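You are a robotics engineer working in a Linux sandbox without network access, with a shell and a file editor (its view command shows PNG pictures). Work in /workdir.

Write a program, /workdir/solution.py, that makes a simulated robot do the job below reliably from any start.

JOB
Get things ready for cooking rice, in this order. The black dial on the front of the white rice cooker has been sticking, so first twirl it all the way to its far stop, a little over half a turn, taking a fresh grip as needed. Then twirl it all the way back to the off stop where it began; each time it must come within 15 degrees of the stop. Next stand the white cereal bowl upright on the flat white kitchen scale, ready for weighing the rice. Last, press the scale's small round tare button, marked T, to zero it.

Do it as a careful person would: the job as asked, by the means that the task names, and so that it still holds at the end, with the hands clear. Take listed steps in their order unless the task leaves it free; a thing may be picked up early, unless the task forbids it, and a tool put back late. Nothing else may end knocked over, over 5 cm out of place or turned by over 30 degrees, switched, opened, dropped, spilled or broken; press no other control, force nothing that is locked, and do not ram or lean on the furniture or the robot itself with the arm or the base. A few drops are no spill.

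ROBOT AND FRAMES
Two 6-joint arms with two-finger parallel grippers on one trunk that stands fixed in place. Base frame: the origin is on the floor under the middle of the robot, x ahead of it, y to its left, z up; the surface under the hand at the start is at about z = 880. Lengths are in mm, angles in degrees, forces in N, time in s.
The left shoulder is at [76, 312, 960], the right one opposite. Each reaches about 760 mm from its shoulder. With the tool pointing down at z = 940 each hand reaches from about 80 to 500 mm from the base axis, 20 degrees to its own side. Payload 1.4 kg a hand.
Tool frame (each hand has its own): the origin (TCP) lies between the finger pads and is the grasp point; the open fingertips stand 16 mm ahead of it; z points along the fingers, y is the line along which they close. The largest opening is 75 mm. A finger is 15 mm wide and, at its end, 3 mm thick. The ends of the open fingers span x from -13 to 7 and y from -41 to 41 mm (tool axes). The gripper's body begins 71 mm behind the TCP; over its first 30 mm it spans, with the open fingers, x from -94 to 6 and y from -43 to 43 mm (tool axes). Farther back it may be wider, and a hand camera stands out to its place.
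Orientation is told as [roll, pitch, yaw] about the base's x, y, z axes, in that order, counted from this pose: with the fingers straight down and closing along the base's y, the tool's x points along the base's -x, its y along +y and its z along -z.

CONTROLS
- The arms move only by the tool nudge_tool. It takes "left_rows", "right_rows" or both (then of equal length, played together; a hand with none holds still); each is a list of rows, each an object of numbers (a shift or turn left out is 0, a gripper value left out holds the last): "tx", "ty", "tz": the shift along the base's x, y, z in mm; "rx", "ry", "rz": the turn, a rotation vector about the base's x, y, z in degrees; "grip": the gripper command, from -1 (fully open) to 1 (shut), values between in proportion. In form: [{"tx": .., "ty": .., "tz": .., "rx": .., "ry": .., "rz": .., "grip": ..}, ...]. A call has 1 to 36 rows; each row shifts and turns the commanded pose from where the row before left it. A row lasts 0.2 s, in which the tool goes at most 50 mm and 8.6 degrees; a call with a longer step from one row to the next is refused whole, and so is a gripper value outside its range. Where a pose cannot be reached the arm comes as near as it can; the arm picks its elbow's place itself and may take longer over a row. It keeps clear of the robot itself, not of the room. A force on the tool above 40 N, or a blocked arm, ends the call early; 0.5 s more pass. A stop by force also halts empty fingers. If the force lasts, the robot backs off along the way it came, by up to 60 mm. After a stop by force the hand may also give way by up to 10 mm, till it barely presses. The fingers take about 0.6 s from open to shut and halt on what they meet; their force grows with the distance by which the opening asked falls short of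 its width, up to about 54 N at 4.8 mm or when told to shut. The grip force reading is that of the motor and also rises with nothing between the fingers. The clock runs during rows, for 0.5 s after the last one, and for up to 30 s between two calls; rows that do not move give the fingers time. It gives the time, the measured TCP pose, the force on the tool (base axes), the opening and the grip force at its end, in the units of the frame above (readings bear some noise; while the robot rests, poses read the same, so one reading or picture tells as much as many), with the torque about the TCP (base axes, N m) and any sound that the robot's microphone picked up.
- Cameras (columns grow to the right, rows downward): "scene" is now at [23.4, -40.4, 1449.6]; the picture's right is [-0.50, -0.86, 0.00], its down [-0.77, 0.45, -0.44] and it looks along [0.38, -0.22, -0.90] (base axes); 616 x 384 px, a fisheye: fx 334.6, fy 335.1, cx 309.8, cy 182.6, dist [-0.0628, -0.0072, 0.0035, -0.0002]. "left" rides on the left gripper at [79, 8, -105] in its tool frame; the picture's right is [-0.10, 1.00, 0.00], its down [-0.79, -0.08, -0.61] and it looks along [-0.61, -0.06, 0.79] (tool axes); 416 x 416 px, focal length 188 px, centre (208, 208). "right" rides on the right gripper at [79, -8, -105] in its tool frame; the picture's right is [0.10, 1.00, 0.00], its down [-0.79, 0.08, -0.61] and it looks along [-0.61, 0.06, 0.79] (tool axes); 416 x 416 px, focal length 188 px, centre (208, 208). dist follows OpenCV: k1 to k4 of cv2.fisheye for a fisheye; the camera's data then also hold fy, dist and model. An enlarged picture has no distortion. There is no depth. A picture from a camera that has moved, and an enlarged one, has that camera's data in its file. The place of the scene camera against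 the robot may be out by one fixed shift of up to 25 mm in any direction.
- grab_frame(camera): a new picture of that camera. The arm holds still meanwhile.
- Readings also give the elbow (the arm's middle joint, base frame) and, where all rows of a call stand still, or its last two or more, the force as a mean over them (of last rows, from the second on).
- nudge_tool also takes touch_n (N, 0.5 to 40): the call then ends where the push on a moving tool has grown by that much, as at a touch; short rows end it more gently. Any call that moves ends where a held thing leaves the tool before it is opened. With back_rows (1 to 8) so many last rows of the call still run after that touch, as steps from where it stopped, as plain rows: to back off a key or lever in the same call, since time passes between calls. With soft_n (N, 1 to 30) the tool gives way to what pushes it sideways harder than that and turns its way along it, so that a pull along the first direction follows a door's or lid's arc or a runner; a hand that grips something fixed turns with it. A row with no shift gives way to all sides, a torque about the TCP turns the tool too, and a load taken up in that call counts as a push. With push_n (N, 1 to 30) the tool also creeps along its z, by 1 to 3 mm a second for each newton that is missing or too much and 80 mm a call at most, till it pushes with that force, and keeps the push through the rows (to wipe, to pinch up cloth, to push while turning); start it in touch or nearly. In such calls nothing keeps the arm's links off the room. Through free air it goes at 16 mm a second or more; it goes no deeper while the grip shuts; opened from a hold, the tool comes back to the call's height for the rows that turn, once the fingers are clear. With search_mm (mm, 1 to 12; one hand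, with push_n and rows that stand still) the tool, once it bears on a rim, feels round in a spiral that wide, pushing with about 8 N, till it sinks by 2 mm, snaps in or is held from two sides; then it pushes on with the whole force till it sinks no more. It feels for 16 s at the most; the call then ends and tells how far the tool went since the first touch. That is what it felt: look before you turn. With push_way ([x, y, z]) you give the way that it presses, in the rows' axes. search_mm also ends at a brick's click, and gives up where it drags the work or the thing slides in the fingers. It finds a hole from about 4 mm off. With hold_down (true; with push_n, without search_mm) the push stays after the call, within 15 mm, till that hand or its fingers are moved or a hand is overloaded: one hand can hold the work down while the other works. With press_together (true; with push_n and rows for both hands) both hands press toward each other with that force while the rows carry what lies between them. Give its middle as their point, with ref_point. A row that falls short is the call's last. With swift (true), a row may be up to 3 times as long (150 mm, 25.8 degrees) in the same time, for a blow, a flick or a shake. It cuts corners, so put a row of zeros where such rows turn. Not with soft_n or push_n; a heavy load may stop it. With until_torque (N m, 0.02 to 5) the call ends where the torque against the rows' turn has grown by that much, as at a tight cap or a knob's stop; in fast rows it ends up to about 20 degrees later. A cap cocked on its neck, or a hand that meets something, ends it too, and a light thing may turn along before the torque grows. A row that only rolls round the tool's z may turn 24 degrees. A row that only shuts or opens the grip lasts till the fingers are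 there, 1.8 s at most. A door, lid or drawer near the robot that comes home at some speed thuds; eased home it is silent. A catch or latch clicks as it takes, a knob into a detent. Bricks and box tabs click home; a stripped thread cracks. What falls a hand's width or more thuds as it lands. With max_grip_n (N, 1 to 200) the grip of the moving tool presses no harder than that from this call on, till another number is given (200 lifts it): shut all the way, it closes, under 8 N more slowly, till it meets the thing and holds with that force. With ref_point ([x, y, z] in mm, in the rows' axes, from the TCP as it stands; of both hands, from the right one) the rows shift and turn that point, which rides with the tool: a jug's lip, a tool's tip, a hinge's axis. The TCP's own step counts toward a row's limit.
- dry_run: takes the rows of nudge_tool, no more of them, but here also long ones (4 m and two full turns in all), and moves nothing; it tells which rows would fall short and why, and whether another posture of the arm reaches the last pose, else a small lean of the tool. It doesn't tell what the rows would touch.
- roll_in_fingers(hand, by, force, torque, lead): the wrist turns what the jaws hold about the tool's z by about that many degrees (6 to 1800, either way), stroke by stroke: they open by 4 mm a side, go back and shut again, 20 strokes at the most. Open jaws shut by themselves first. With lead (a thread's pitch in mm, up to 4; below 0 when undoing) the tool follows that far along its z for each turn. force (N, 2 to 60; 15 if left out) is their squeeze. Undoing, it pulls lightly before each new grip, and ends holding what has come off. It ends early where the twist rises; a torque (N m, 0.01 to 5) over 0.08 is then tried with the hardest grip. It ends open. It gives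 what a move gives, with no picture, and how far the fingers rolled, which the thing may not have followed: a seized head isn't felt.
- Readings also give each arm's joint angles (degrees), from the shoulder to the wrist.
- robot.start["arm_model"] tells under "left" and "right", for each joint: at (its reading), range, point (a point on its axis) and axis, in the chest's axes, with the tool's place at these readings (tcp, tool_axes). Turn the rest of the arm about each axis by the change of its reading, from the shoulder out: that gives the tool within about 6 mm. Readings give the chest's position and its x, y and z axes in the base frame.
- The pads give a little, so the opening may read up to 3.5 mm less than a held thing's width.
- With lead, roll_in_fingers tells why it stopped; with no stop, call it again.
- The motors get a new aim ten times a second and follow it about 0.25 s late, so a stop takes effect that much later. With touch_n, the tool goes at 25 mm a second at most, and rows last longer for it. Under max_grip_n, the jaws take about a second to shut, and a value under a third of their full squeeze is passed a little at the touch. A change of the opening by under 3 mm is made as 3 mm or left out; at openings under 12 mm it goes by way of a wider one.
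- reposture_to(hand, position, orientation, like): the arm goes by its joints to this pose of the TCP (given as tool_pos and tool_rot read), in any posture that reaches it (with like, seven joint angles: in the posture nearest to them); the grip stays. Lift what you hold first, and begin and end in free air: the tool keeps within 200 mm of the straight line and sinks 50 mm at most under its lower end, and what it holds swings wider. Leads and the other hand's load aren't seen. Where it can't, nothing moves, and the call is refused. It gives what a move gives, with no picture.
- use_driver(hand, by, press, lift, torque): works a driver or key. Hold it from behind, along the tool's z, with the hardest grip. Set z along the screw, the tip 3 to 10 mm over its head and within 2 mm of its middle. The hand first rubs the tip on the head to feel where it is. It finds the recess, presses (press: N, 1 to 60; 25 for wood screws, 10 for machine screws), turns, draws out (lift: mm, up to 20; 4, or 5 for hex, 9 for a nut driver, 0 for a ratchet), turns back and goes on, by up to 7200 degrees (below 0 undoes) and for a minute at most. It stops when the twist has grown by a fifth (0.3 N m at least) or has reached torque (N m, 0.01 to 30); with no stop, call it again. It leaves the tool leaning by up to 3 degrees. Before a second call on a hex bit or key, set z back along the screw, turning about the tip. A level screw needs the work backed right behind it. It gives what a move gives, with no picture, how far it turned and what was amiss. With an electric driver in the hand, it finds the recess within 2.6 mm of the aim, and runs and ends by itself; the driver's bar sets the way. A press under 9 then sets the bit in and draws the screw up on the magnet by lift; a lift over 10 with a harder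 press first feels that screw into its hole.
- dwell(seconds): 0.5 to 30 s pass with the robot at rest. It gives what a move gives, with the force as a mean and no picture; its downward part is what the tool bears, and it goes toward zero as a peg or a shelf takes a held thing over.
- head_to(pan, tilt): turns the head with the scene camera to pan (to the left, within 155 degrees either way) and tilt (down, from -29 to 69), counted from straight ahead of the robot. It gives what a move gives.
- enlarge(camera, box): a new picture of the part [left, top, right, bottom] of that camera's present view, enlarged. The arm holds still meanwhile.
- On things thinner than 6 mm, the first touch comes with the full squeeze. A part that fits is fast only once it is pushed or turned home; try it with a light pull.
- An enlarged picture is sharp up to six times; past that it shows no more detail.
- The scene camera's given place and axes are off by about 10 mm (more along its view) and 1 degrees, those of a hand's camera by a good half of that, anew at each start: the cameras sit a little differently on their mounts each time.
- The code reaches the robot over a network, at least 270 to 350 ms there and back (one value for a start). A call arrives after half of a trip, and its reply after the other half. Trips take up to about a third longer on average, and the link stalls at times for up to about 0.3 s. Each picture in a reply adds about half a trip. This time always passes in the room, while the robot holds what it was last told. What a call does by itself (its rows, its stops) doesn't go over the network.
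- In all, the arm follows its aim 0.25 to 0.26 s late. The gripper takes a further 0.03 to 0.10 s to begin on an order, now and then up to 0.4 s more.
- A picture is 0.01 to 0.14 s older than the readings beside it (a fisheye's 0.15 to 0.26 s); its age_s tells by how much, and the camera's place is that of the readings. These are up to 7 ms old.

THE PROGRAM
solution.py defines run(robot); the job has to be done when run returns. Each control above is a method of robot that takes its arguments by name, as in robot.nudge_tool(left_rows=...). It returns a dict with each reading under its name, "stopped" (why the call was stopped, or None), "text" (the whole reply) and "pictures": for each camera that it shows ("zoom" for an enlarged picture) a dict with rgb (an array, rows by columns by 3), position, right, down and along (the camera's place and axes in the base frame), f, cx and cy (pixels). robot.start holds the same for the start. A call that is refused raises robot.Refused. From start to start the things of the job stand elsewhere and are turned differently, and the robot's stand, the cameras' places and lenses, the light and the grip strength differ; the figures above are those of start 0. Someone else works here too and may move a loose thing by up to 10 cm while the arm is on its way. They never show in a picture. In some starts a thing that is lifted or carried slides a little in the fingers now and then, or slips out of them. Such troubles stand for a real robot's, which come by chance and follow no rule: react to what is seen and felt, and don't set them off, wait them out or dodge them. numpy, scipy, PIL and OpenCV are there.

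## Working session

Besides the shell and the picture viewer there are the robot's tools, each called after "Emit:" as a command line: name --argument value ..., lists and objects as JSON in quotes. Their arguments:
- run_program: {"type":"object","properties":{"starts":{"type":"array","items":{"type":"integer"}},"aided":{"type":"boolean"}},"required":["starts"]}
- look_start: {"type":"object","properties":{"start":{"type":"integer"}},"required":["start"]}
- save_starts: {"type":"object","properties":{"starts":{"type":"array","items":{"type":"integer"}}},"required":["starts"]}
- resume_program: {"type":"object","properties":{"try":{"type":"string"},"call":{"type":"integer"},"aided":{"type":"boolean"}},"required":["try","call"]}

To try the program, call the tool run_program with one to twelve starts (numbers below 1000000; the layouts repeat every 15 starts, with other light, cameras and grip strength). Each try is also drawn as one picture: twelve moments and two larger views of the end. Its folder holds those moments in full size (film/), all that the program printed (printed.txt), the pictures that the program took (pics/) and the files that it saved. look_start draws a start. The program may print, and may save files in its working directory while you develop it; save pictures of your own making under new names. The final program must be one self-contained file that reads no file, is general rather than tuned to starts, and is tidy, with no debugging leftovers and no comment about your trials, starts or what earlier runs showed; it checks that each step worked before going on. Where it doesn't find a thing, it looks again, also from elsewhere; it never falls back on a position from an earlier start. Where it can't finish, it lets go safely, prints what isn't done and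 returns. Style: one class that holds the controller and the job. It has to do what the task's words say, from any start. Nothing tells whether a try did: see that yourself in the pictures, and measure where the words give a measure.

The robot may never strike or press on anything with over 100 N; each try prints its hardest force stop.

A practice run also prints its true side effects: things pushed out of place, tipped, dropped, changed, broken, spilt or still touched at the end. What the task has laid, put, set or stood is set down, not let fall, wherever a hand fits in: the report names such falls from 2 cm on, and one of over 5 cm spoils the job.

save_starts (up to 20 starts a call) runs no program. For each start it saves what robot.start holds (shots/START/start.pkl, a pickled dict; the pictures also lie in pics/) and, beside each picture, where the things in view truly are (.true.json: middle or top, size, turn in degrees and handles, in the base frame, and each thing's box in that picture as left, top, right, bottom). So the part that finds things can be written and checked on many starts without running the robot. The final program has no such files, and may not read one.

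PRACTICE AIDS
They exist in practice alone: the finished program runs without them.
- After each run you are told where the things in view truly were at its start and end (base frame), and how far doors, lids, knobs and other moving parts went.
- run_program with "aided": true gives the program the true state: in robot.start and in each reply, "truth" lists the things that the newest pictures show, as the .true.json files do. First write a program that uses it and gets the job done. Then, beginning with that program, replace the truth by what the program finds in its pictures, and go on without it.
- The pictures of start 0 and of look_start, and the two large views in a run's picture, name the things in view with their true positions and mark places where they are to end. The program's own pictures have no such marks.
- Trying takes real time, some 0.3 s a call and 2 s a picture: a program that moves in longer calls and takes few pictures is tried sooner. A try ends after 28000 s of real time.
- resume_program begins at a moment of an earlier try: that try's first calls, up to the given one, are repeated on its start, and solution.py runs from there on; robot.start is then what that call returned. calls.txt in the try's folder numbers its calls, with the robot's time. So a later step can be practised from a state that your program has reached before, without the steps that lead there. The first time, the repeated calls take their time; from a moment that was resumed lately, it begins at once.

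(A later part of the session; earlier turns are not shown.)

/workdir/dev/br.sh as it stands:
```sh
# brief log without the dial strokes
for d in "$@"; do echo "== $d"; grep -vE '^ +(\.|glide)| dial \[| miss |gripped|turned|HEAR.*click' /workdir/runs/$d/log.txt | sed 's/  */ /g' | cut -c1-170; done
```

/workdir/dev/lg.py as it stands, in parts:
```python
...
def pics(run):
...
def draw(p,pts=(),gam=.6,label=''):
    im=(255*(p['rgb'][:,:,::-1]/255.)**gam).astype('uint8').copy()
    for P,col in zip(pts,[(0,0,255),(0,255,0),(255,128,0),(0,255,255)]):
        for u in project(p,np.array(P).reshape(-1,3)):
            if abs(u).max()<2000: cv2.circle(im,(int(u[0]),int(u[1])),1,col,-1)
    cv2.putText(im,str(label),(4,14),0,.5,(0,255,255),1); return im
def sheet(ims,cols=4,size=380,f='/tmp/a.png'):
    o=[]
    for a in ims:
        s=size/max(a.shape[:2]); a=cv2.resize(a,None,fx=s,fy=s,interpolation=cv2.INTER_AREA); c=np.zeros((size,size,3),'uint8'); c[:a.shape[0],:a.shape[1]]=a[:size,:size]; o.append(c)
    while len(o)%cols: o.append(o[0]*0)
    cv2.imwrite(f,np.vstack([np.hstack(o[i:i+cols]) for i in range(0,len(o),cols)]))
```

Emit:
run_program --starts '[4,7,8,10]'

```text
start 4: the program ran to its end; ended at 344 s after 178 calls; force stops 0; side effects: none; picture: runs/014_start4/film.png
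truly, at the start (base frame, mm): rice cooker heat dial middle [743.0, -250.0, 932.0], turned to 210.0 degrees (shut 210.0, open 0.0); cereal bowl middle [551.0, -143.0, 914.0], turned -122.0 degrees; kitchen scale pan top [548.0, 90.0, 898.0], turned -90.0 degrees; kitchen scale tare button middle [444.0, 35.0, 899.0], slid to -0.0 (shut 0.0, open 2.0); potato middle [430.0, 530.0, 906.0], turned -90.0 degrees; peeled garlic clove middle [430.0, 649.0, 885.0], turned -90.0 degrees; tomato middle [429.0, 749.0, 906.0]; rice cooker lid middle [873.0, -250.0, 1095.0], turned -90.0 degrees; rice cooker middle [873.0, -250.0, 975.0], turned -90.0 degrees; kitchen scale middle [530.0, 90.0, 889.0], turned -90.0 degrees; tomato middle [430.0, 851.0, 906.0]
truly, at the end (base frame, mm): rice cooker heat dial middle [743.0, -250.0, 932.0], turned to 210.0 degrees (shut 210.0, open 0.0); cereal bowl middle [562.0, 116.0, 932.0], turned -94.0 degrees; kitchen scale pan top [551.0, 107.0, 898.0], turned -86.0 degrees; kitchen scale tare button middle [451.0, 46.0, 899.0], slid to -0.0 (shut 0.0, open 2.0); potato middle [430.0, 530.0, 906.0], turned -90.0 degrees; peeled garlic clove middle [430.0, 649.0, 885.0], turned -90.0 degrees; tomato middle [429.0, 749.0, 906.0]; tomato middle [430.0, 851.0, 906.0]
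truly, parts that move: rice cooker heat dial turns from 210 (shut) to 0 (open) degrees: 210 at the start, -0 to 210 on the way, 210 at the end; kitchen scale tare button slides from 0 (shut) to 2 (open) mm: -0 at the start, -0 to 2 on the way, -0 at the end; dial turns from 0 (shut) to 355 (open) degrees: 0 at the start, 0 to 0 on the way, 0 at the end
The job is done.

start 7: the program ran to its end; ended at 388 s after 206 calls; force stops 0; side effects: none; picture: runs/014_start7/film.png
truly, at the start (base frame, mm): rice cooker heat dial middle [793.0, -250.0, 932.0], turned to 210.0 degrees (shut 210.0, open 0.0); cereal bowl middle [560.0, -153.0, 914.0], turned 33.0 degrees; kitchen scale pan top [598.0, 90.0, 898.0], turned -90.0 degrees; kitchen scale tare button middle [494.0, 35.0, 899.0], slid to -0.0 (shut 0.0, open 2.0); potato middle [480.0, 530.0, 906.0], turned -90.0 degrees; kitchen scale middle [580.0, 90.0, 889.0], turned -90.0 degrees; pot cupboard left door middle [378.0, 356.0, 457.0], turned to 0.0 degrees (shut 0.0, open 105.0)
truly, at the end (base frame, mm): rice cooker heat dial middle [793.0, -250.0, 932.0], turned to 210.0 degrees (shut 210.0, open 0.0); cereal bowl middle [614.0, 119.0, 932.0], turned 53.0 degrees; kitchen scale pan top [598.0, 90.0, 898.0], turned -90.0 degrees; kitchen scale tare button middle [494.0, 35.0, 899.0], slid to -0.0 (shut 0.0, open 2.0); potato middle [480.0, 530.0, 906.0], turned -90.0 degrees; kitchen scale middle [580.0, 90.0, 889.0], turned -90.0 degrees; pot cupboard left door middle [378.0, 356.0, 457.0], turned to 0.0 degrees (shut 0.0, open 105.0)
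truly, parts that move: rice cooker heat dial turns from 210 (shut) to 0 (open) degrees: 210 at the start, -0 to 210 on the way, 210 at the end; kitchen scale tare button slides from 0 (shut) to 2 (open) mm: -0 at the start, -0 to 2 on the way, -0 at the end; pot cupboard left door turns from 0 (shut) to 105 (open) degrees: 0 at the start, 0 to 0 on the way, 0 at the end; dial turns from 0 (shut) to 355 (open) degrees: 0 at the start, 0 to 0 on the way, 0 at the end
The job is done.

start 8: the program ran to its end; ended at 281 s after 162 calls; force stops 0; side effects: none; picture: runs/014_start8/film.png
truly, at the start (base frame, mm): rice cooker heat dial middle [793.0, -300.0, 932.0], turned to 210.0 degrees (shut 210.0, open 0.0); cereal bowl middle [453.0, -285.0, 914.0], turned 104.0 degrees; kitchen scale pan top [598.0, 40.0, 898.0], turned -90.0 degrees; kitchen scale tare button middle [494.0, -15.0, 899.0], slid to -0.0 (shut 0.0, open 2.0); potato middle [480.0, 480.0, 906.0], turned -90.0 degrees; peeled garlic clove middle [480.0, 599.0, 885.0], turned -90.0 degrees; kitchen scale middle [580.0, 40.0, 889.0], turned -90.0 degrees; rice cooker lid middle [923.0, -300.0, 1095.0], turned -90.0 degrees; rice cooker middle [923.0, -300.0, 975.0], turned -90.0 degrees
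truly, at the end (base frame, mm): rice cooker heat dial middle [793.0, -300.0, 932.0], turned to 210.0 degrees (shut 210.0, open 0.0); cereal bowl middle [599.0, 36.0, 932.0], turned 126.0 degrees; kitchen scale pan top [598.0, 40.0, 898.0], turned -90.0 degrees; kitchen scale tare button middle [494.0, -15.0, 899.0], slid to -0.0 (shut 0.0, open 2.0); potato middle [480.0, 480.0, 906.0], turned -90.0 degrees; peeled garlic clove middle [480.0, 599.0, 885.0], turned -90.0 degrees; kitchen scale middle [580.0, 40.0, 889.0], turned -90.0 degrees
truly, parts that move: rice cooker heat dial turns from 210 (shut) to 0 (open) degrees: 210 at the start, -0 to 210 on the way, 210 at the end; kitchen scale tare button slides from 0 (shut) to 2 (open) mm: -0 at the start, -0 to 2 on the way, -0 at the end; dial turns from 0 (shut) to 355 (open) degrees: 0 at the start, 0 to 0 on the way, 0 at the end
The job is done.

start 10: the program ran to its end; ended at 294 s after 165 calls; force stops 0; side effects: none; picture: runs/014_start10/film.png
truly, at the start (base frame, mm): rice cooker heat dial middle [743.0, -250.0, 932.0], turned to 210.0 degrees (shut 210.0, open 0.0); cereal bowl middle [543.0, -242.0, 914.0], turned -140.0 degrees; kitchen scale pan top [548.0, 90.0, 898.0], turned -90.0 degrees; kitchen scale tare button middle [444.0, 35.0, 899.0], slid to -0.0 (shut 0.0, open 2.0); potato middle [430.0, 530.0, 906.0], turned -90.0 degrees; peeled garlic clove middle [430.0, 649.0, 885.0], turned -90.0 degrees; tomato middle [429.0, 749.0, 906.0]; rice cooker lid middle [873.0, -250.0, 1095.0], turned -90.0 degrees; rice cooker middle [873.0, -250.0, 975.0], turned -90.0 degrees; kitchen scale middle [530.0, 90.0, 889.0], turned -90.0 degrees
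truly, at the end (base frame, mm): rice cooker heat dial middle [743.0, -250.0, 932.0], turned to 209.9 degrees (shut 210.0, open 0.0); cereal bowl middle [565.0, 101.0, 932.0], turned -105.0 degrees; kitchen scale pan top [548.0, 90.0, 898.0], turned -90.0 degrees; kitchen scale tare button middle [444.0, 35.0, 899.0], slid to -0.0 (shut 0.0, open 2.0); potato middle [430.0, 530.0, 906.0], turned -90.0 degrees; peeled garlic clove middle [430.0, 649.0, 885.0], turned -90.0 degrees; tomato middle [429.0, 749.0, 906.0]
truly, parts that move: rice cooker heat dial turns from 210 (shut) to 0 (open) degrees: 210 at the start, -0 to 210 on the way, 209.9 at the end; kitchen scale tare button slides from 0 (shut) to 2 (open) mm: -0 at the start, -0 to 2 on the way, -0 at the end; dial turns from 0 (shut) to 355 (open) degrees: 0 at the start, 0 to 0 on the way, 0 at the end
The job is done.
```

```bash
cd /workdir; sh dev/br.sh 014_start4 014_start7
```

```text
== 014_start4
#3 tips [ 1.63 -0.14 5.97] 0.91
#5 survey [458.33 36.29 901. -1. ] 0.86 [ 564.02 -144.5 880. ] 0.90 [ 770. -254. 932.] 0.85
#5 room -17.00
#5 plan [ 564.02 -144.5 880. ] [432.15 -88.27 880. ] 12.00 ((45, 35), (45, 35))
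#7 bowl [ 551.27 -144.19 878.46] [ 0.43 -1.71] 0.84
#9 rim [ 548.56 -144.33 878.71] [-2. -3. 0.] 0.72
#17 sank 2.20
#21 survey [458.33 36.29 901. -1. ] 0.86 [443.27 -78.2 880. ] 0.96 [ 770. -254. 932.] 0.86
#21 room 77.58
#23 survey [458.33 36.29 901. -1. ] 0.86 [443.27 -78.2 880. ] 0.96 [ 770. -254. 932.] 0.85
#119 survey [458.33 36.29 901. -1. ] 0.86 [443.27 -78.2 880. ] 0.96 [ 770. -254. 932.] 0.85
#119 off pan [-120. -167.66 -18. ]
#119 plan [443.27 -78.2 880. ] [563.27 89.47 898. ] 12.00 ((45, 42), (45, 42))
#121 bowl [429.54 -80.04 878.07] [-0.85 -1.28] 0.70
#123 rim [430.4 -80. 880.54] [-0.5 -2. 1. ] 0.56
#130 button [451.45 48.72 897.34] [ 0.85 -2.14] 0.51
#134 sank 1.60
#138 survey [465.68 46.71 901. 3. ] 0.74 [588.49 119.64 898. ] 0.69 [ 770. -254. 932.] 0.85
#138 off pan [21.84 12.56 0. ]
#138 plan [588.49 119.64 898. ] [566.66 107.08 898. ] -7.49 ((45, 50), (45, 50))
#140 bowl [573.1 116.6 898.08] [ 0.43 -0.85] 0.83
#142 rim [573.48 118.84 899.29] [1. 1. 0.5] 0.65
#149 button [454.7 49.39 898.87] [-1.28 -2.99] 0.47
#153 sank 1.60
#157 survey [462.22 46.15 901. 3. ] 0.73 [573.76 115.89 898. ] 0.68 [ 765. -254. 932.] 0.84
#157 off pan [10.56 9.38 0. ]
#158 survey [462.22 46.15 901. 3. ] 0.73 [573.76 115.89 898. ] 0.68 [ 765. -254. 932.] 0.85
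#160 digits 48.50
#163 button [456.34 48.42 894.28] [-0.85 -1.71] 0.72
#166 button [456.02 50.19 896.13] [-0.43 -0.85] 0.67
#169 button [455.92 50.59 897.12] [-0.43 -0.85] 0.66
#170 touch [ 0.63 -0.39 3.05]
#172 press [ 0.04 -0.51 0.85]
#176 survey [462.22 46.15 901. 3. ] 0.71 [573.76 115.89 898. ] 0.68 [ 765. -254. 932.] 0.85
#178 digits 29.00
== 014_start7
#3 tips [-0.77 3.01 6.45] 0.90
#5 survey [485.52 12. 901. 0. ] 0.84 [ 554.44 -177.36 880. ] 0.87 [ 800. -278. 932.] 0.82
#5 room -17.00
#5 plan [ 554.44 -177.36 880. ] [ 461.52 -113. 880. ] 12.00 ((45, 35), (45, 35))
#7 bowl [ 562.87 -148.34 887.85] [ 2.99 -1.71] 0.82
#9 rim [ 557.82 -144.74 886.55] [-0.5 1. 0.5] 0.73
STOP 14 stopped in row 10 (right hand): the held thing left the tool; the commanded pose is now the measured one
#18 survey [485.52 12. 901. 0. ] 0.83 [ 476.81 -133.96 880. ] 0.91 [ 800. -278. 932.] 0.82
#18 room 53.75
#20 survey [485.52 12. 901. 0. ] 0.83 [ 476.81 -133.96 880. ] 0.92 [ 800. -278. 932.] 0.82
#131 survey [485.52 12. 901. 0. ] 0.83 [ 476.81 -133.96 880. ] 0.91 [ 800. -278. 932.] 0.82
#131 off pan [-112.71 -200.96 -18. ]
#131 plan [ 476.81 -133.96 880. ] [589.52 67. 898. ] 12.00 ((45, 50), (45, 50))
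#133 bowl [ 487.62 -103.52 890.6 ] [3.85 2.99] 0.72
#135 rim [ 480.84 -105.24 889.84] [-2. 2. 8.] 0.54
#142 button [490.81 70.65 885.87] [-8.55 -8.12] 0.32
#146 sank 1.20
#150 survey [485.52 12. 901. 0. ] 0.72 [606.01 96.56 898. ] 0.70 [ 800. -278. 932.] 0.82
#150 off pan [16.48 29.56 0. ]
#150 plan [606.01 96.56 898. ] [589.52 67. 898. ] -7.52 ((45, 50), (45, 50))
#152 bowl [598.31 105.34 924.84] [-2.99 2.14] 0.65
#154 rim [611.25 113.74 934.12] [10. 10.5 10. ] 0.42
#157 survey [485.52 12. 901. 0. ] 0.72 [606.01 96.56 898. ] 0.69 [ 800. -278. 932.] 0.82
#157 off pan [16.48 29.56 0. ]
#157 plan [606.01 96.56 898. ] [589.52 67. 898. ] -7.52 ((45, 50), (45, 50))
#159 bowl [596.96 102.1 920.7 ] [ 1.28 -2.14] 0.70
#161 rim [605.63 100.32 923.59] [10. -4. 1.] 0.49
#164 survey [485.52 12. 901. 0. ] 0.72 [606.01 96.56 898. ] 0.69 [ 800. -278. 932.] 0.82
#164 off pan [16.48 29.56 0. ]
#164 plan [606.01 96.56 898. ] [589.52 67. 898. ] -7.52 ((45, 50), (45, 50))
#166 bowl [597.41 102.98 920.36] [ 1.71 -2.14] 0.71
#168 rim [604.12 99.22 922.09] [ 8.5 -6. 0. ] 0.46
#171 survey [485.52 12. 901. 0. ] 0.72 [606.01 96.56 898. ] 0.70 [ 800. -278. 932.] 0.83
#171 off pan [16.48 29.56 0. ]
#171 plan [606.01 96.56 898. ] [589.52 67. 898. ] -7.52 ((45, 50), (45, 50))
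#173 bowl [599.01 104.72 920.18] [ 1.71 -2.14] 0.69
#175 rim [605.12 101.58 921.37] [ 8. -5.5 -0.5] 0.46
#178 survey [485.52 12. 901. 0. ] 0.72 [606.01 96.56 898. ] 0.69 [ 800. -278. 932.] 0.82
#178 off pan [16.48 29.56 0. ]
#178 plan [606.01 96.56 898. ] [589.52 67. 898. ] -7.52 ((45, 50), (45, 50))
#180 bowl [598.45 105.89 923.97] [-2.99 2.14] 0.66
#182 rim [601.37 117.31 928.68] [ 0. 13.5 5.5] 0.39
#185 survey [485.52 12. 901. 0. ] 0.72 [606.01 96.56 898. ] 0.69 [ 800. -278. 932.] 0.82
#185 off pan [16.48 29.56 0. ]
#186 survey [485.52 12. 901. 0. ] 0.72 [606.01 96.56 898. ] 0.70 [ 800. -278. 932.] 0.83
#188 digits 48.50
#191 button [499.57 47.01 903.62] [ 0.85 -0.43] 0.84
#194 button [498.01 45.36 902.08] [1.28 0. ] 0.70
#197 button [497.91 46.22 903.77] [2.14 0.43] 0.67
#198 touch [-0.58 -1.69 0.73]
#200 press [-1.24 -1.51 -0.44]
#204 survey [485.52 12. 901. 0. ] 0.70 [606.01 96.56 898. ] 0.70 [ 800. -278. 932.] 0.82
#206 digits 28.50
```

```bash
cd /workdir; sh dev/br.sh 014_start8 014_start10
```

```text
== 014_start8
#3 tips [-8.29 1.62 -0.47] 0.90
#5 survey [506.57 -3.27 901. 0. ] 0.82 [ 469.44 -271.48 880. ] 0.87 [ 825. -286. 932.] 0.82
#5 room 27.10
#7 survey [506.57 -3.27 901. 0. ] 0.82 [ 469.53 -273.85 880. ] 0.91 [ 820. -282. 932.] 0.77
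#106 survey [506.57 -3.27 901. 0. ] 0.82 [ 457.94 -268.03 880. ] 0.89 [ 825. -286. 932.] 0.83
#106 off pan [-152.63 -319.76 -18. ]
#106 plan [ 457.94 -268.03 880. ] [610.57 51.73 898. ] 1.77 ((45, 42), (45, 42))
#106 plan [ 457.94 -268.03 880. ] [ 482.57 -128.27 880. ] 12.00 ((-30, 35), (-45, 35))
#108 bowl [ 447.27 -278.92 885.08] [2.57 1.28] 0.86
#110 rim [ 446.64 -285.98 882.31] [ 3.5 -5. -1.5] 0.74
#118 sank 2.40
#122 survey [506.57 -3.27 901. 0. ] 0.82 [ 487.21 -122.77 880. ] 0.91 [ 825. -286. 932.] 0.83
#122 off pan [-123.36 -174.51 -18. ]
#122 plan [ 487.21 -122.77 880. ] [610.57 51.73 898. ] 12.00 ((45, 50), (45, 50))
#124 bowl [ 448.75 -151.75 908.36] [-5.56 9.83] 0.53
#126 rim [ 462.99 -151.55 897.58] [ 9.5 7.5 -10. ] 0.53
#133 button [499.45 -65.6 909.63] [ 1.28 -4.27] 0.20
#137 sank 2.70
#141 survey [510.32 -3.14 901. 1. ] 0.71 [617.83 50.26 898. ] 0.68 [ 830. -286. 932.] 0.82
#141 off pan [ 4.49 -3.4 0. ]
#142 survey [510.32 -3.14 901. 1. ] 0.71 [617.83 50.26 898. ] 0.68 [ 830. -286. 932.] 0.83
#144 digits 48.50
#147 button [498.12 -4.83 899.69] [-0.85 1.71] 0.69
#150 button [496.57 -6.59 900.66] [-0.43 1.71] 0.66
#153 button [497.37 -7.19 901.3 ] [0. 2.14] 0.63
#154 touch [1.3 0.37 1.78]
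#156 press [ 0.57 0.03 -0.14]
#160 survey [510.32 -3.14 901. 1. ] 0.70 [615.51 50.07 898. ] 0.69 [ 830. -286. 932.] 0.83
#162 digits 28.50
== 014_start10
#3 tips [ 1.13 -3.61 -8.93] 0.89
#5 survey [460.9 22.97 901. -1. ] 0.85 [ 557.51 -254.95 880. ] 0.87 [ 770. -266. 932.] 0.83
#5 room -17.96
#5 plan [ 557.51 -254.95 880. ] [ 434.73 -101.6 880. ] 12.00 ((45, 35), (45, 35))
#7 bowl [ 539.24 -238.33 879.06] [-0.85 1.71] 0.94
#9 rim [ 537.17 -244.69 878.46] [-3.5 -3.5 -0.5] 0.82
#17 sank 2.90
#21 survey [460.9 22.97 901. -1. ] 0.85 [440.05 -94.68 880. ] 0.95 [ 770. -266. 932.] 0.84
#21 room 76.72
#23 survey [460.9 22.97 901. -1. ] 0.85 [440.05 -94.68 880. ] 0.95 [ 770. -266. 932.] 0.83
#125 survey [460.9 22.97 901. -1. ] 0.85 [440.05 -94.68 880. ] 0.95 [ 770. -266. 932.] 0.84
#125 off pan [-125.8 -170.83 -18. ]
#125 plan [440.05 -94.68 880. ] [565.85 76.14 898. ] 12.00 ((45, 42), (45, 42))
#127 bowl [419.72 -83.09 880.25] [-2.56 1.28] 0.69
#129 rim [421.46 -86.46 879.41] [-2. -1.5 -1. ] 0.60
#136 button [442.74 35.35 900.15] [ 0. -4.7] 0.42
#140 sank 2.90
#144 survey [460.9 22.97 901. -1. ] 0.72 [583.36 89.05 898. ] 0.67 [ 770. -266. 932.] 0.84
#144 off pan [17.52 12.91 0. ]
#145 survey [460.9 22.97 901. -1. ] 0.73 [583.36 89.05 898. ] 0.67 [ 770. -266. 932.] 0.83
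#147 digits 48.00
#150 button [443.62 42.1 895.92] [-1.71 1.28] 0.75
#153 button [443.25 39.47 897.32] [-1.71 1.71] 0.68
#156 button [447.02 37.54 897.71] [-1.28 1.71] 0.63
#157 touch [-0.66 2.06 2.33]
#159 press [-0.98 1.68 0.33]
#163 survey [460.9 22.97 901. -1. ] 0.71 [583.36 89.05 898. ] 0.67 [ 770. -266. 932.] 0.84
#165 digits 28.50
```

```bash
cd /workdir; ls runs/014_start4 runs/014_start4/film; awk '/^#119/,/^#138/' runs/014_start4/log.txt | sed 's/  */ /g' | cut -c1-220
```

```text
runs/014_start4:
calls.txt
film
film.png
log.pkl
log.txt
pics
printed.txt
solution.py

runs/014_start4/film:
00_0s.png
01_19s.png
02_43s.png
03_59s.png
04_84s.png
05_111s.png
06_140s.png
07_176s.png
08_221s.png
09_287s.png
10_315s.png
11_344s.png
#119 survey [458.33 36.29 901. -1. ] 0.86 [443.27 -78.2 880. ] 0.96 [ 770. -254. 932.] 0.85
#119 off pan [-120. -167.66 -18. ]
#119 plan [443.27 -78.2 880. ] [563.27 89.47 898. ] 12.00 ((45, 42), (45, 42))
 .120 t235 p [395.5, -121.5, 1036.0] lag [ 0.24 0.5 -0.44 -0.23 -0.48 -0.34] F [-1.3, -0.1, -0.9] M [-0.04, 0.04, -0.06] gap 49.90 0.10
 glide err [ 1.64 -0.3 -0.46] [-0.15 -0.11 -0.18] q [ 24. -6. 107. 39. 68. -51.]
#121 bowl [429.54 -80.04 878.07] [-0.85 -1.28] 0.70
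 .122 t238 p [338.7, -97.6, 996.2] lag [ 0.29 -0.36 0.61 -0.91 0.46 0.53] F [3.1, 0.7, 1.5] M [-0.03, 0.03, 0.09] gap 49.90 0.00
 glide err [-1.42 -1.01 1.5 ] [0.03 0.03 0.18] q [ 33. -14. 122. 31. 74. -44.]
#123 rim [430.4 -80. 880.54] [-0.5 -2. 1. ] 0.56
 .124 t242 p [362.9, -63.7, 935.6] lag [ 0.24 0.21 -0.11 -1.03 0.26 0.29] F [-2.5, -2.2, -0.6] M [-0.04, 0.07, 0.07] gap 49.90 0.10
 glide err [-0.63 -0.73 -2.94] [-0.49 0.73 -0.08] q [ 37. -2. 125. 15. 77. -41.]
 .125 t244 p [360.3, -65.0, 933.0] lag [ 0.04 -0.06 -0.14 -0.56 0.21 -0.31] F [-0.3, 0.5, 1.0] M [0.02, 0.06, 0.0] gap 9.80 56.10
 .126 t246 p [362.0, -64.7, 934.6] lag [ 0.11 0.04 -0.1 -0.15 0.12 -0.21] F [-1.7, -1.9, -3.9] M [0.03, 0.32, 0.02] gap 9.80 56.20
 .127 t248 p [360.7, -64.2, 976.5] lag [-0.1 -0. -0.48 0.68 -0.53 0.24] F [-1.7, -1.4, -5.9] M [0.06, 0.15, 0.0] gap 2.50 55.60
 glide err [0.4 0.8 5.5] [ 0.4 -0.95 -0.03] q [ 37. -5. 118. 25. 77. -41.]
 .128 t252 p [483.6, 9.6, 971.5] lag [ 1.03 1.34 -0.46 -2.02 -4.34 -0.38] F [-4.6, -6.1, -2.2] M [-0.14, 0.19, -0.31] gap 2.50 55.90
 glide err [ 5.34 -19.68 0.5 ] [-3.26 -0.49 -3.37] q [ 36. 27. 80. 32. 79. -43.]
#130 button [451.45 48.72 897.34] [ 0.85 -2.14] 0.51
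 .131 t256 p [491.2, 122.5, 978.5] lag [ 0.32 -0.28 1.42 2.31 2.99 -0.01] F [-7.0, -5.8, -4.8] M [0.07, 0.17, -0.04] gap 2.50 56.20
 glide err [ 3.42 13.39 7.5 ] [ 3.3 -0.57 2.17] q [ 42. 45. 53. 38. 72. -44.]
 .132 t258 p [493.9, 122.0, 974.4] lag [0.1 0.38 0.59 3.94 1.93 0.68] F [9.6, 8.6, 2.4] M [0.02, 0.12, 0.05] gap 2.50 56.00
 glide err [ 6.12 12.89 21.4 ] [ 4.16 -3.11 1.33] q [ 43. 43. 59. 32. 74. -43.]
 .133 t260 p [492.0, 122.4, 971.7] lag [-0.02 0.16 0.68 3.52 2.01 0.65] F [-3.4, -3.2, 0.3] M [0.25, -0.15, 0.07] gap 2.50 56.00
 .134 t262 p [496.0, 127.6, 970.1] lag [ 0.09 0.07 1.01 1.17 0.69 -0.04] F [3.7, 2.0, 5.2] M [-0.02, -0.04, -0.14] gap 2.50 55.90
 glide err [ 4. 5.2 10.4] [ 1.91 -1.34 0.4 ] q [ 43. 42. 61. 28. 73. -43.]
#134 sank 1.60
 .135 t264 p [495.5, 129.3, 967.2] lag [-0.04 -0.54 0.42 -0.17 0.39 0.01] F [-4.9, -3.6, -1.5] M [-0.02, -0.08, -0.03] gap 50.40 0.00
 .136 t266 p [476.7, 90.8, 1007.0] lag [-0.19 -1.48 0.19 0.57 0.25 -0.31] F [4.0, 4.5, 0.9] M [0.04, -0.04, -0.09] gap 50.40 0.10
 glide err [-0.88 1.02 -8.99] [-0.35 0.89 0.38] q [ 41. 33. 68. 32. 70. -45.]
 .137 t271 p [288.2, -313.8, 1049.3] lag [-0.15 0.59 -1.51 0.98 0.73 -0.21] F [-1.3, 1.2, -2.7] M [0.05, -0.05, -0.07] gap 50.40 0.10
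 glide err [-1.8 1.2 -0.7] [ 0.39 -0.6 0.21] q [ -4. -12. 99. 78. 89. -4.]
#138 survey [465.68 46.71 901. 3. ] 0.74 [588.49 119.64 898. ] 0.69 [ 770. -254. 932.] 0.85
```

View /workdir/runs/014_start4/film.png

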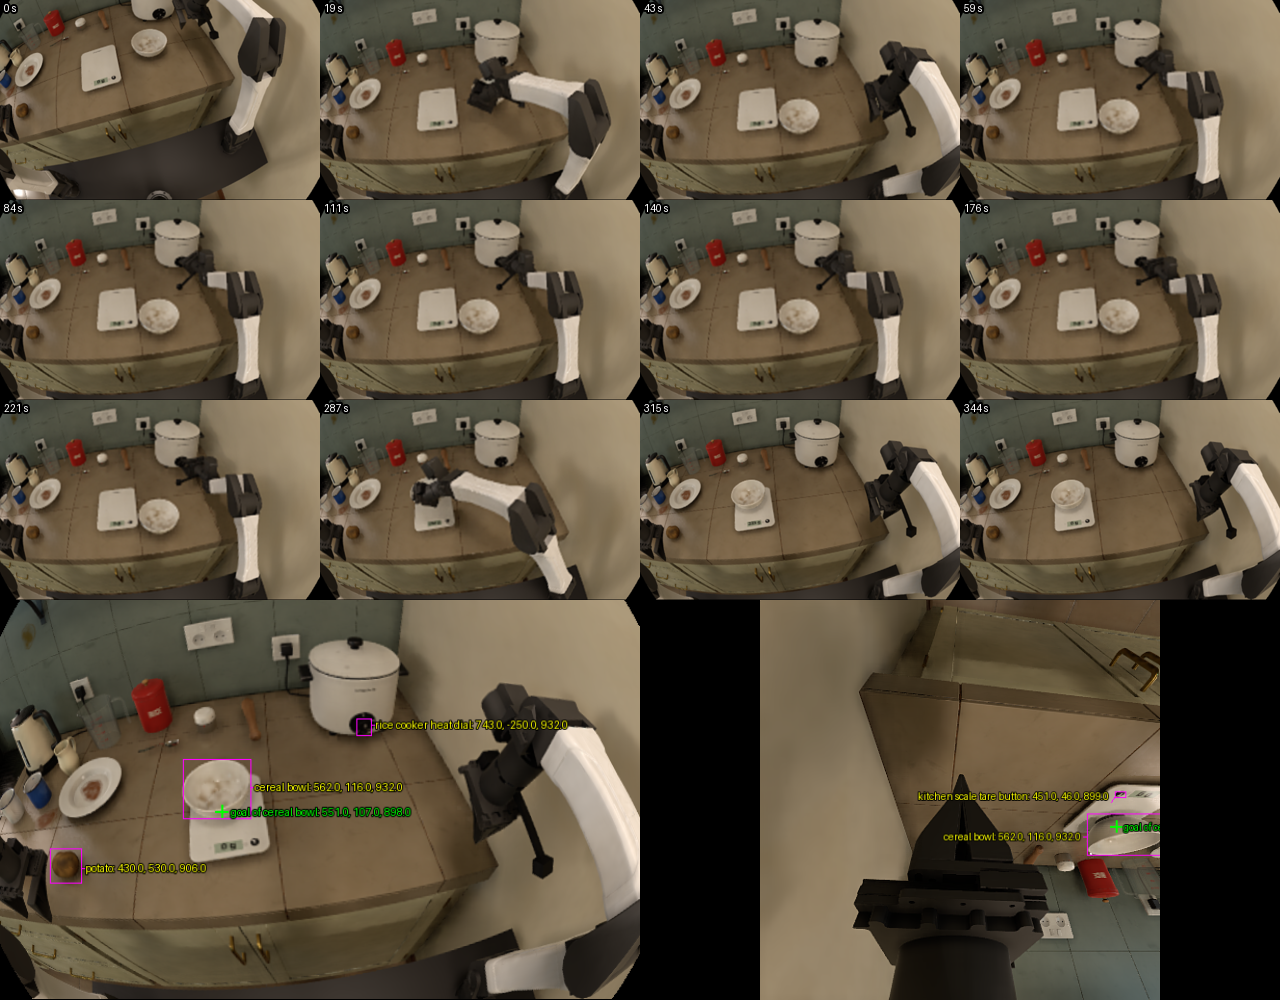

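```bash
cd /workdir; cat > /tmp/s.py <<'E'
exec(open('/workdir/dev/lg.py').read())
ims=[]
for run,ks in (('014_start4',(121,123,129,148)),('014_start7',(133,135,141,152)),('014_start8',(124,126,132,108)),('014_start10',(127,129,135,7))):
    P=pics(run)
    for k in ks: ims.append(draw(P[k],[],.8,f'{run[4:]} {k} gap {P[k]["gap"]}'))
sheet(ims,4,380)
E
python3 /tmp/s.py; for r in 4 7 8 10; do echo == $r; grep -E '^ +\.' runs/014_start$r/log.txt | awk '$NF>30 && $(NF-1)<20 && $(NF-1)>0.5 {printf "%s:%s ", $1, $(NF-1)}'; echo; done
```

```text
== 4
.11:9.80 .12:9.80 .13:9.80 .14:4.20 .15:4.00 .16:4.00 .17:4.00 .125:9.80 .126:9.80 .127:2.50 .128:2.50 .131:2.50 .132:2.50 .133:2.50 .134:2.50 .144:3.40 .145:3.40 .146:3.40 .147:3.40 .150:3.40 .151:3.40 .152:3.40 .153:3.40 
== 7
.11:9.20 .12:9.20 .13:9.20 .137:9.20 .138:9.20 .139:9.20 .140:9.20 .143:9.20 .144:9.20 .145:9.20 .146:9.20 
== 8
.112:11.00 .113:11.00 .114:11.00 .115:10.30 .116:10.30 .117:10.20 .118:10.10 .128:4.20 .129:4.10 .130:4.00 .131:4.00 .134:4.00 .135:4.00 .136:4.00 .137:4.00 
== 10
.11:10.90 .12:10.90 .13:10.90 .14:10.60 .15:10.60 .16:10.60 .17:10.20 .131:10.60 .132:10.60 .133:10.60 .134:10.60 .137:10.60 .138:10.60 .139:10.60 .140:10.60 
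```

View /tmp/a.png

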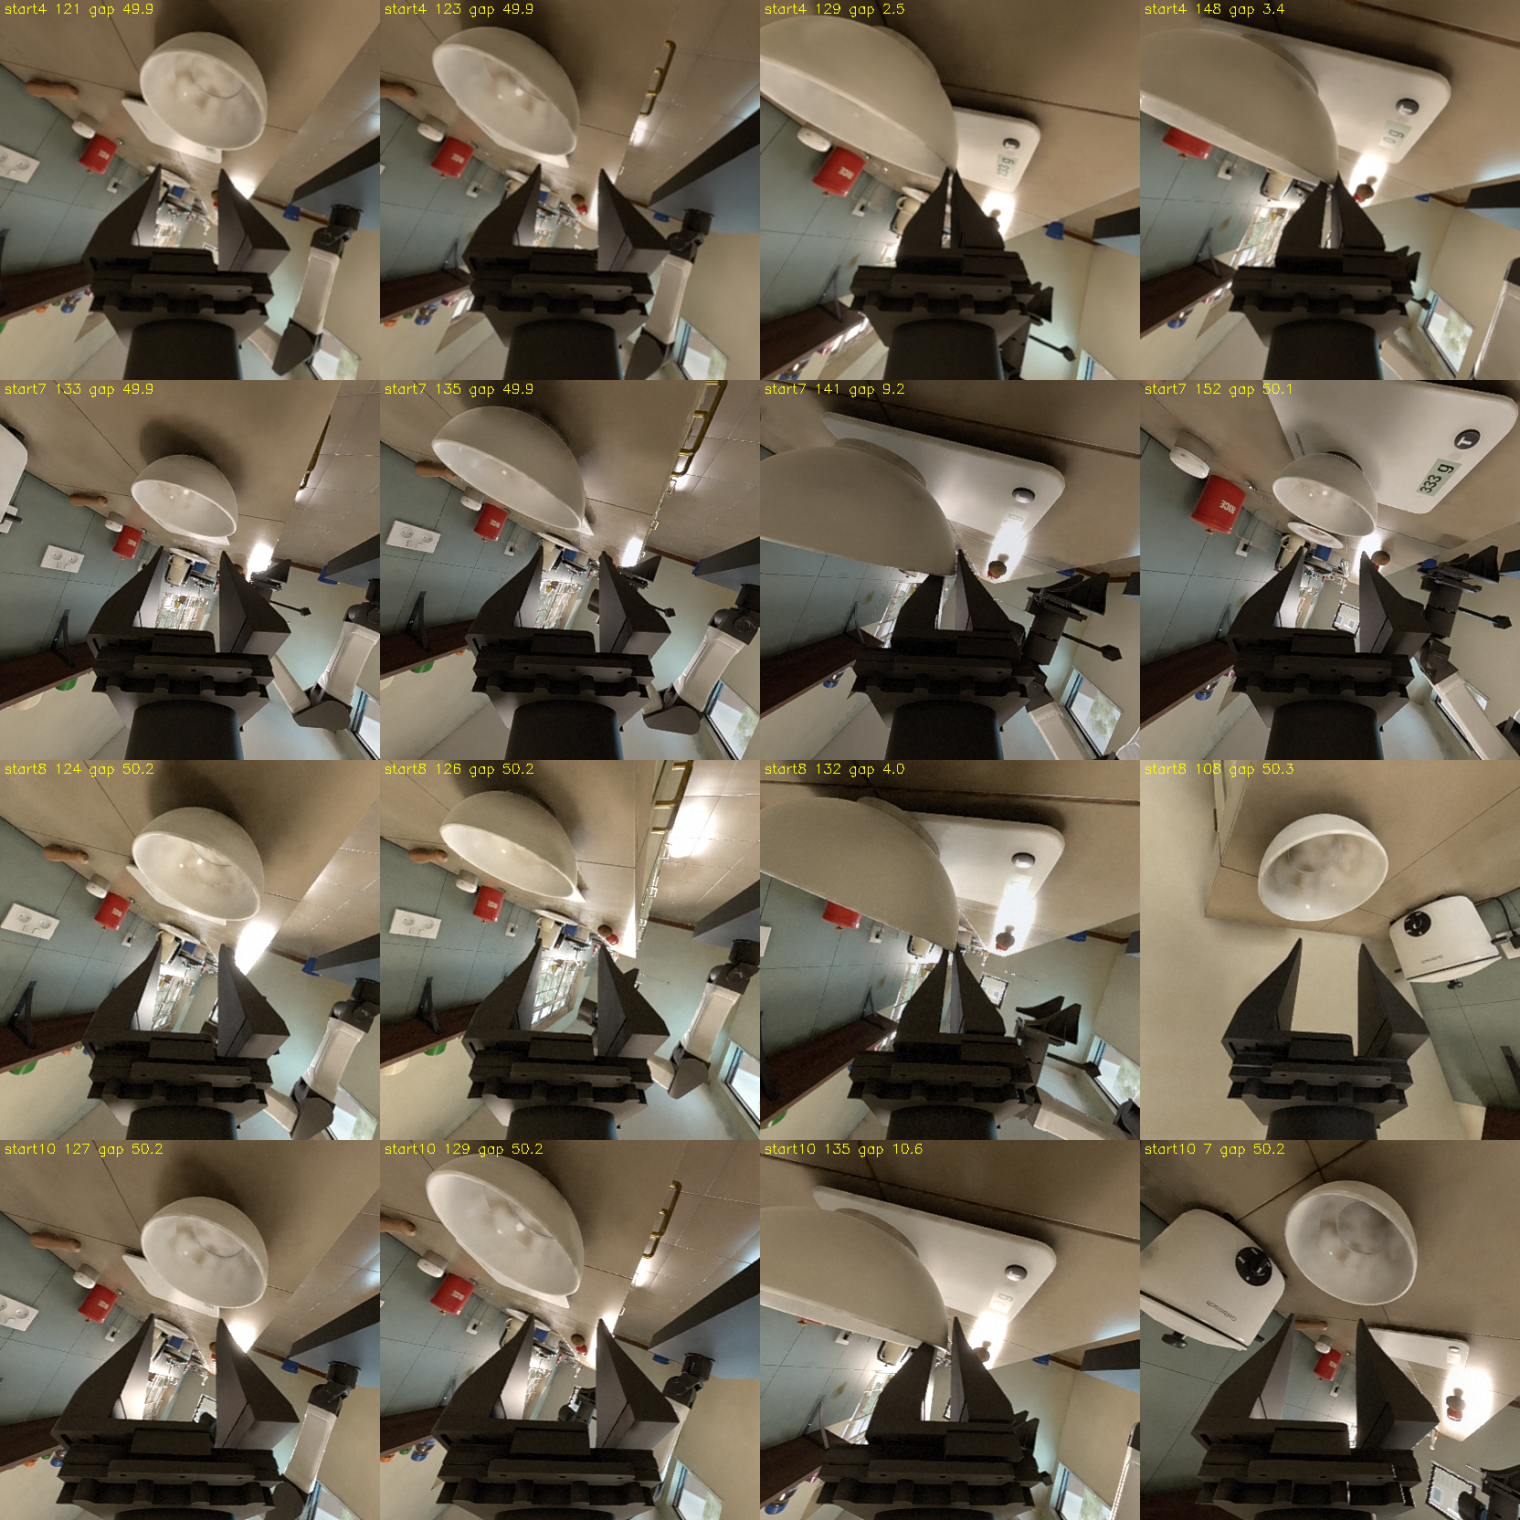

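```bash
cd /workdir; awk '/^#129/,/^#144/' runs/014_start10/log.txt | sed 's/  */ /g' | cut -c1-200; echo; awk '/^#135/,/^#150/' runs/014_start7/log.txt | sed 's/  */ /g' | cut -c1-200;  echo; awk '/^#9 /,/^#18/' runs/014_start7/log.txt | sed 's/  */ /g' | cut -c1-200; echo; awk '/^#9 /,/^#21/' runs/014_start4/log.txt | sed 's/  */ /g' | cut -c1-200
```

```text
#129 rim [421.46 -86.46 879.41] [-2. -1.5 -1. ] 0.60
 .130 t236 p [352.9, -70.0, 933.4] lag [ 0.16 0.33 0.08 -0.7 0.33 0.44] F [-1.6, -0.8, 0.1] M [-0.03, 0.02, 0.06] gap 50.20 0.10
 glide err [-1.73 -0.71 -4.01] [-0.47 0.66 0.15] q [ 35. -4. 128. 14. 74. -40.]
 .131 t238 p [350.0, -72.0, 930.8] lag [ 0.11 -0.05 -0.02 -0.92 0.23 -0.15] F [0.7, 0.2, 1.0] M [0.03, 0.05, 0.04] gap 10.60 57.20
 .132 t240 p [352.4, -70.3, 933.1] lag [ 0.03 0.01 0.02 -0.09 0.04 -0.13] F [1.2, 0.2, -2.0] M [0.03, 0.32, 0.01] gap 10.60 57.20
 .133 t242 p [351.7, -72.1, 971.0] lag [ 0.04 -0.57 -0.48 0.72 -0.21 0.09] F [0.3, 0.0, -6.1] M [0.07, 0.21, -0.03] gap 10.60 57.10
 glide err [ 1.7 -0.1 2.2] [ 0.29 -0.47 -0.08] q [ 35. -7. 121. 24. 73. -40.]
 .134 t245 p [474.6, 25.7, 969.7] lag [ 0.22 0.4 0.05 0.38 0.12 -0.35] F [-4.4, -3.9, -4.5] M [0.08, 0.24, -0.05] gap 10.60 56.30
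 glide err [1.33 1.94 0.9 ] [ 0.33 -0.01 0.21] q [ 36. 27. 83. 28. 72. -42.]
#136 button [442.74 35.35 900.15] [ 0. -4.7] 0.42
 .137 t249 p [480.3, 96.5, 968.9] lag [ 0.18 0.61 -0.33 0.45 -0.06 -0.09] F [-4.8, -5.0, -6.5] M [0.07, 0.28, -0.01] gap 10.60 56.40
 glide err [1.18 0.23 0.1 ] [-0.12 -0.35 0.05] q [ 41. 39. 63. 35. 73. -42.]
 .138 t251 p [479.3, 95.8, 951.3] lag [ 0.05 -0.52 0.81 -0.76 -0.1 0.57] F [3.8, 3.2, -1.6] M [-0.06, 0.3, 0.0] gap 10.60 56.60
 glide err [ 0.18 -0.47 0.5 ] [-0.08 0.04 0.17] q [ 41. 39. 67. 32. 72. -42.]
 .139 t253 p [478.5, 96.2, 949.9] lag [-0.02 -0.19 -0.2 0.26 -0.1 0.24] F [-1.3, -1.2, -2.1] M [0.05, 0.01, 0.04] gap 10.60 57.10
 .140 t255 p [482.8, 99.4, 947.0] lag [ 0.02 1.03 1.21 0.38 -0.11 -0.09] F [2.9, 2.1, 4.6] M [-0.11, -0.01, -0.04] gap 10.60 57.00
 glide err [4.3 3.2 9.1] [ 1.1 -1.28 -0.15] q [ 41. 39. 70. 27. 72. -42.]
#140 sank 2.90
 .141 t256 p [481.6, 98.2, 946.0] lag [ 0.04 0.09 -0.16 -0.34 0.14 0.16] F [2.5, 1.5, 0.9] M [-0.02, 0.06, 0.0] gap 50.50 0.10
 .142 t259 p [462.5, 61.6, 996.4] lag [-0.29 -0.25 -0.78 1.35 -0.46 -0.03] F [3.2, 3.3, 0.7] M [0.05, -0.06, -0.06] gap 50.50 0.10
 glide err [-1.09 -0.79 -2.26] [-0.14 -0.4 0.17] q [ 39. 29. 74. 34. 71. -44.]
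 .143 t264 p [289.7, -314.7, 1057.8] lag [-0.45 -0.42 1.1 -0.72 0.01 -0.18] F [0.4, 0.8, -0.9] M [-0.03, 0.02, 0.05] gap 50.50 0.00
 glide err [-0.3 0.3 7.8] [-0.29 -0.7 0.22] q [ -3. -11. 96. 80. 89. -4.]
#144 survey [460.9 22.97 901. -1. ] 0.72 [583.36 89.05 898. ] 0.67 [ 770. -266. 932.] 0.84

#135 rim [ 480.84 -105.24 889.84] [-2. 2. 8.] 0.54
 .136 t244 p [417.1, -81.3, 944.9] lag [ 0.31 0.08 -0.35 -0.33 0.45 0.44] F [-0.7, -1.0, -1.7] M [0.02, 0.01, 0.04] gap 49.90 0.00
 glide err [ 1.05 0.2 -2.94] [-0.12 0.35 0.1 ] q [ 26. -0. 130. -4. 67. -41.]
 .137 t246 p [413.9, -83.1, 940.7] lag [ 0.05 -0.01 -0.25 -0.77 0.01 -0.34] F [0.0, 0.1, -0.6] M [0.07, 0.09, 0.07] gap 9.20 60.10
 .138 t248 p [416.4, -82.3, 943.5] lag [-0. 0.04 -0.17 -0.05 -0.22 0.01] F [0.4, 0.1, -2.2] M [0.08, 0.3, -0.04] gap 9.20 58.70
 .139 t250 p [416.3, -83.0, 981.1] lag [ 0.01 -0.79 -0.31 0.78 -0.32 0.49] F [0.0, 0.4, -4.8] M [0.12, 0.12, 0.0] gap 9.20 58.70
 glide err [2.4 0.1 2.4] [ 0.14 -0.58 -0.08] q [ 26. -4. 124. 6. 67. -41.]
 .140 t253 p [523.3, 37.0, 980.7] lag [ 0.21 0.97 -0.64 0.59 -0.24 0.01] F [-6.0, -3.8, -4.4] M [0.12, 0.19, -0.02] gap 9.20 59.30
 glide err [ 0.3 -0.09 2. ] [ 0.02 -0.49 0.19] q [ 32. 29. 85. 12. 67. -42.]
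#142 button [490.81 70.65 885.87] [-8.55 -8.12] 0.32
 .143 t257 p [527.8, 133.0, 980.5] lag [ 0.38 0.8 -0.52 0.76 0.04 0.19] F [-6.6, -5.6, -6.0] M [0.06, 0.17, 0.02] gap 9.20 58.70
 glide err [ 1.55 -0.41 1.8 ] [ 0.39 -0.17 -0.03] q [ 39. 46. 57. 22. 66. -42.]
 .144 t260 p [527.0, 133.2, 961.1] lag [ 0.2 0.79 0.5 -0.25 0.06 0.03] F [0.3, -0.6, -1.1] M [-0.04, 0.34, -0.02] gap 9.20 59.00
 glide err [ 0.75 -0.21 0.4 ] [-0.08 -0.34 -0.03] q [ 39. 46. 61. 19. 67. -42.]
 .145 t262 p [526.3, 133.5, 959.3] lag [ 0.15 0.62 0.55 -0.39 0.07 -0.12] F [-7.5, -6.1, -0.8] M [0.03, 0.0, -0.02] gap 9.20 58.80
 .146 t264 p [530.3, 136.8, 958.1] lag [ 0.01 1.01 1.18 0.68 0.01 -0.07] F [2.9, 1.6, 5.2] M [-0.13, 0.1, -0.07] gap 9.20 59.40
 glide err [ 4. 3.3 10.8] [ 1.28 -1.47 -0.03] q [ 39. 46. 63. 15. 67. -42.]
#146 sank 1.20
 .147 t265 p [531.4, 137.5, 960.1] lag [ 0.02 0.07 -0.05 0.5 0.07 0.16] F [1.3, 0.9, 1.0] M [0.06, -0.05, 0.01] gap 50.10 0.00
 .148 t268 p [512.5, 96.3, 1003.4] lag [-0.34 -0.76 0.04 0.53 -0.36 -0.29] F [4.4, 4.7, -0.6] M [0.03, -0.04, -0.02] gap 50.10 0.00
 glide err [-1.61 0.18 -3.54] [-0.31 0.23 0.08] q [ 37. 35. 72. 18. 65. -43.]
 .149 t273 p [290.9, -314.4, 1054.0] lag [-0.41 -0.17 0.35 -0.01 0.26 -0.08] F [-1.2, 2.7, -1.9] M [-0.02, -0.04, -0.04] gap 50.10 0.10
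 glide err [0.9 0.6 4. ] [-0.09 -0.5 0.47] q [ -3. -11. 97. 79. 89. -4.]
#150 survey [485.52 12. 901. 0. ] 0.72 [606.01 96.56 898. ] 0.70 [ 800. -278. 932.] 0.82

#9 rim [ 557.82 -144.74 886.55] [-0.5 1. 0.5] 0.73
 .10 t18 p [496.4, -111.3, 943.0] lag [-0.03 0.45 -0.39 -0.51 0.09 0.44] F [-2.9, -2.4, -0.4] M [-0.01, 0.02, 0.07] gap 49.90 0.20
 glide err [-0.29 1.42 -1.55] [-0.26 0.15 0.2 ] q [ 25. 17. 101. 22. 84. -43.]
 .11 t21 p [493.1, -112.8, 940.1] lag [ 0.12 0.02 -0.2 -0.73 0.32 -0.14] F [0.4, 1.3, 0.1] M [0.02, 0.08, 0.0] gap 9.20 59.30
 .12 t22 p [496.0, -113.7, 941.9] lag [ 0.37 0.11 -0.26 0.01 0.4 0.24] F [0.8, 0.2, -3.1] M [0.05, 0.25, -0.05] gap 9.20 59.10
 .13 t24 p [492.9, -113.2, 959.3] lag [ 0.27 -0.57 -1.07 0.93 0.3 0.58] F [0.7, -1.0, -4.9] M [0.15, 0.15, 0.02] gap 9.20 58.70
 glide err [-0.2 -0.4 -0.8] [ 0.06 -0.19 0.2 ] q [ 25. 16. 98. 26. 84. -43.]
STOP 14 stopped in row 10 (right hand): the held thing left the tool; the commanded pose is now the measured one
 .14 t27 p [412.7, -60.7, 985.1] lag [0. 0. 0. 0. 0. 0.] F [-0.9, -0.5, -0.6] M [0.02, 0.0, 0.02] gap 0.00 32.30
 glide err [19.54 3.66 25. ] [ 2.69 -5.01 -0.55] q [ 36. 1. 113. 19. 85. -42.]
 .15 t29 p [412.8, -60.8, 985.1] lag [ 0.02 -0. 0.01 -0. 0.02 0.02] F [0.1, 0.3, -0.4] M [0.01, -0.01, 0.0] gap 50.10 0.10
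 .16 t31 p [385.4, -88.9, 1040.6] lag [-0.19 -0.38 -0.76 0.55 -0.19 -0.15] F [-0.1, 0.9, -3.4] M [0.03, -0.06, -0.05] gap 50.10 0.00
 glide err [-0.51 -0.36 1.35] [ 0.11 -0.33 0.17] q [ 35. -8. 110. 32. 84. -43.]
 .17 t36 p [289.8, -315.3, 1047.0] lag [ 0.07 0.5 -1.03 0.6 0.03 0.43] F [-2.4, 1.3, -3.4] M [-0.05, -0.03, -0.02] gap 50.10 0.00
 glide err [-0.2 -0.3 -3. ] [ 0.29 0.5 -0.12] q [ -4. -11. 98. 78. 89. -4.]
#18 survey [485.52 12. 901. 0. ] 0.83 [ 476.81 -133.96 880. ] 0.91 [ 800. -278. 932.] 0.82

#9 rim [ 548.56 -144.33 878.71] [-2. -3. 0.] 0.72
 .10 t19 p [487.3, -113.8, 935.5] lag [ 0.4 0.52 -0.32 -0.8 0.46 0.51] F [-3.2, -1.6, -0.6] M [0.0, 0.01, 0.02] gap 49.90 0.10
 glide err [ 0.04 -1.14 -1.21] [-0.1 0.38 0.06] q [ 25. 18. 101. 24. 83. -42.]
 .11 t21 p [481.0, -116.0, 931.9] lag [ 0.1 0.06 -0.08 -1.66 0.43 -0.24] F [-1.1, -0.4, 0.1] M [0.06, 0.15, 0.02] gap 9.80 56.00
 .12 t23 p [484.0, -115.2, 933.5] lag [-0. 0.13 -0.23 -0.57 -0.03 -0.21] F [0.3, -0.6, -3.0] M [0.09, 0.26, -0.03] gap 9.80 55.40
 .13 t24 p [480.6, -117.0, 951.8] lag [-0.13 -0.59 -0.78 0.48 -0.44 0.01] F [0.4, 0.6, -6.0] M [0.1, 0.16, 0.03] gap 9.80 56.10
 glide err [-0.4 -1. -0.1] [-0.12 -0.06 -0.15] q [ 25. 16. 98. 30. 83. -42.]
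 .14 t28 p [342.5, -75.0, 953.4] lag [ 0.17 -0.39 0.49 -0.48 0.36 0.32] F [4.5, 2.2, -2.3] M [0.02, 0.29, 0.06] gap 4.20 56.00
 glide err [-0.77 -0.02 1.5 ] [ 0.21 -0.08 0.06] q [ 41. -6. 123. 24. 85. -40.]
 .15 t30 p [347.8, -71.7, 942.2] lag [-0.11 1.12 1.39 0.09 -0.06 0.05] F [-0.7, -0.1, 3.1] M [-0.06, 0.29, -0.03] gap 4.00 55.90
 glide err [4.53 3.28 8.3 ] [ 0.8 -1.36 -0.02] q [ 41. -5. 126. 20. 85. -40.]
 .16 t32 p [347.2, -71.8, 941.2] lag [-0.11 1.09 1.25 0.13 0.03 -0.02] F [-1.0, 1.0, 5.5] M [-0.11, 0.05, -0.07] gap 4.00 56.10
 .17 t34 p [352.2, -68.0, 939.0] lag [-0.05 1.19 1.53 -0.08 -0.23 -0.01] F [-2.1, -1.3, 6.5] M [-0.27, 0.1, -0.08] gap 4.00 56.30
 glide err [5. 3.8 9.8] [ 1. -1.43 -0.12] q [ 41. -5. 127. 16. 85. -40.]
#17 sank 2.20
 .18 t36 p [352.1, -67.6, 938.3] lag [-0.2 -0.14 -0.02 0.1 -0.32 -0.05] F [-0.4, -1.1, -1.0] M [0.03, -0.03, 0.04] gap 49.60 0.10
 .19 t38 p [329.5, -95.3, 995.6] lag [-0.17 -0.59 -0.63 0.89 -0.37 -0.17] F [-0.1, 1.2, -2.4] M [0.04, -0.04, -0.06] gap 49.60 0.10
 glide err [1.46 0.34 1.56] [ 0.21 -0.58 0.02] q [ 40. -15. 123. 31. 85. -41.]
 .20 t43 p [291.0, -314.0, 1050.2] lag [-0.34 0.07 0.08 -0.06 0.03 0.22] F [-2.5, 1.3, -3.0] M [0.01, -0.02, 0.05] gap 49.60 0.00
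 glide err [1. 1. 0.2] [0.19 0.5 0.05] q [ -4. -10. 97. 79. 89. -3.]
#21 survey [458.33 36.29 901. -1. ] 0.86 [443.27 -78.2 880. ] 0.96 [ 770. -254. 932.] 0.86
```

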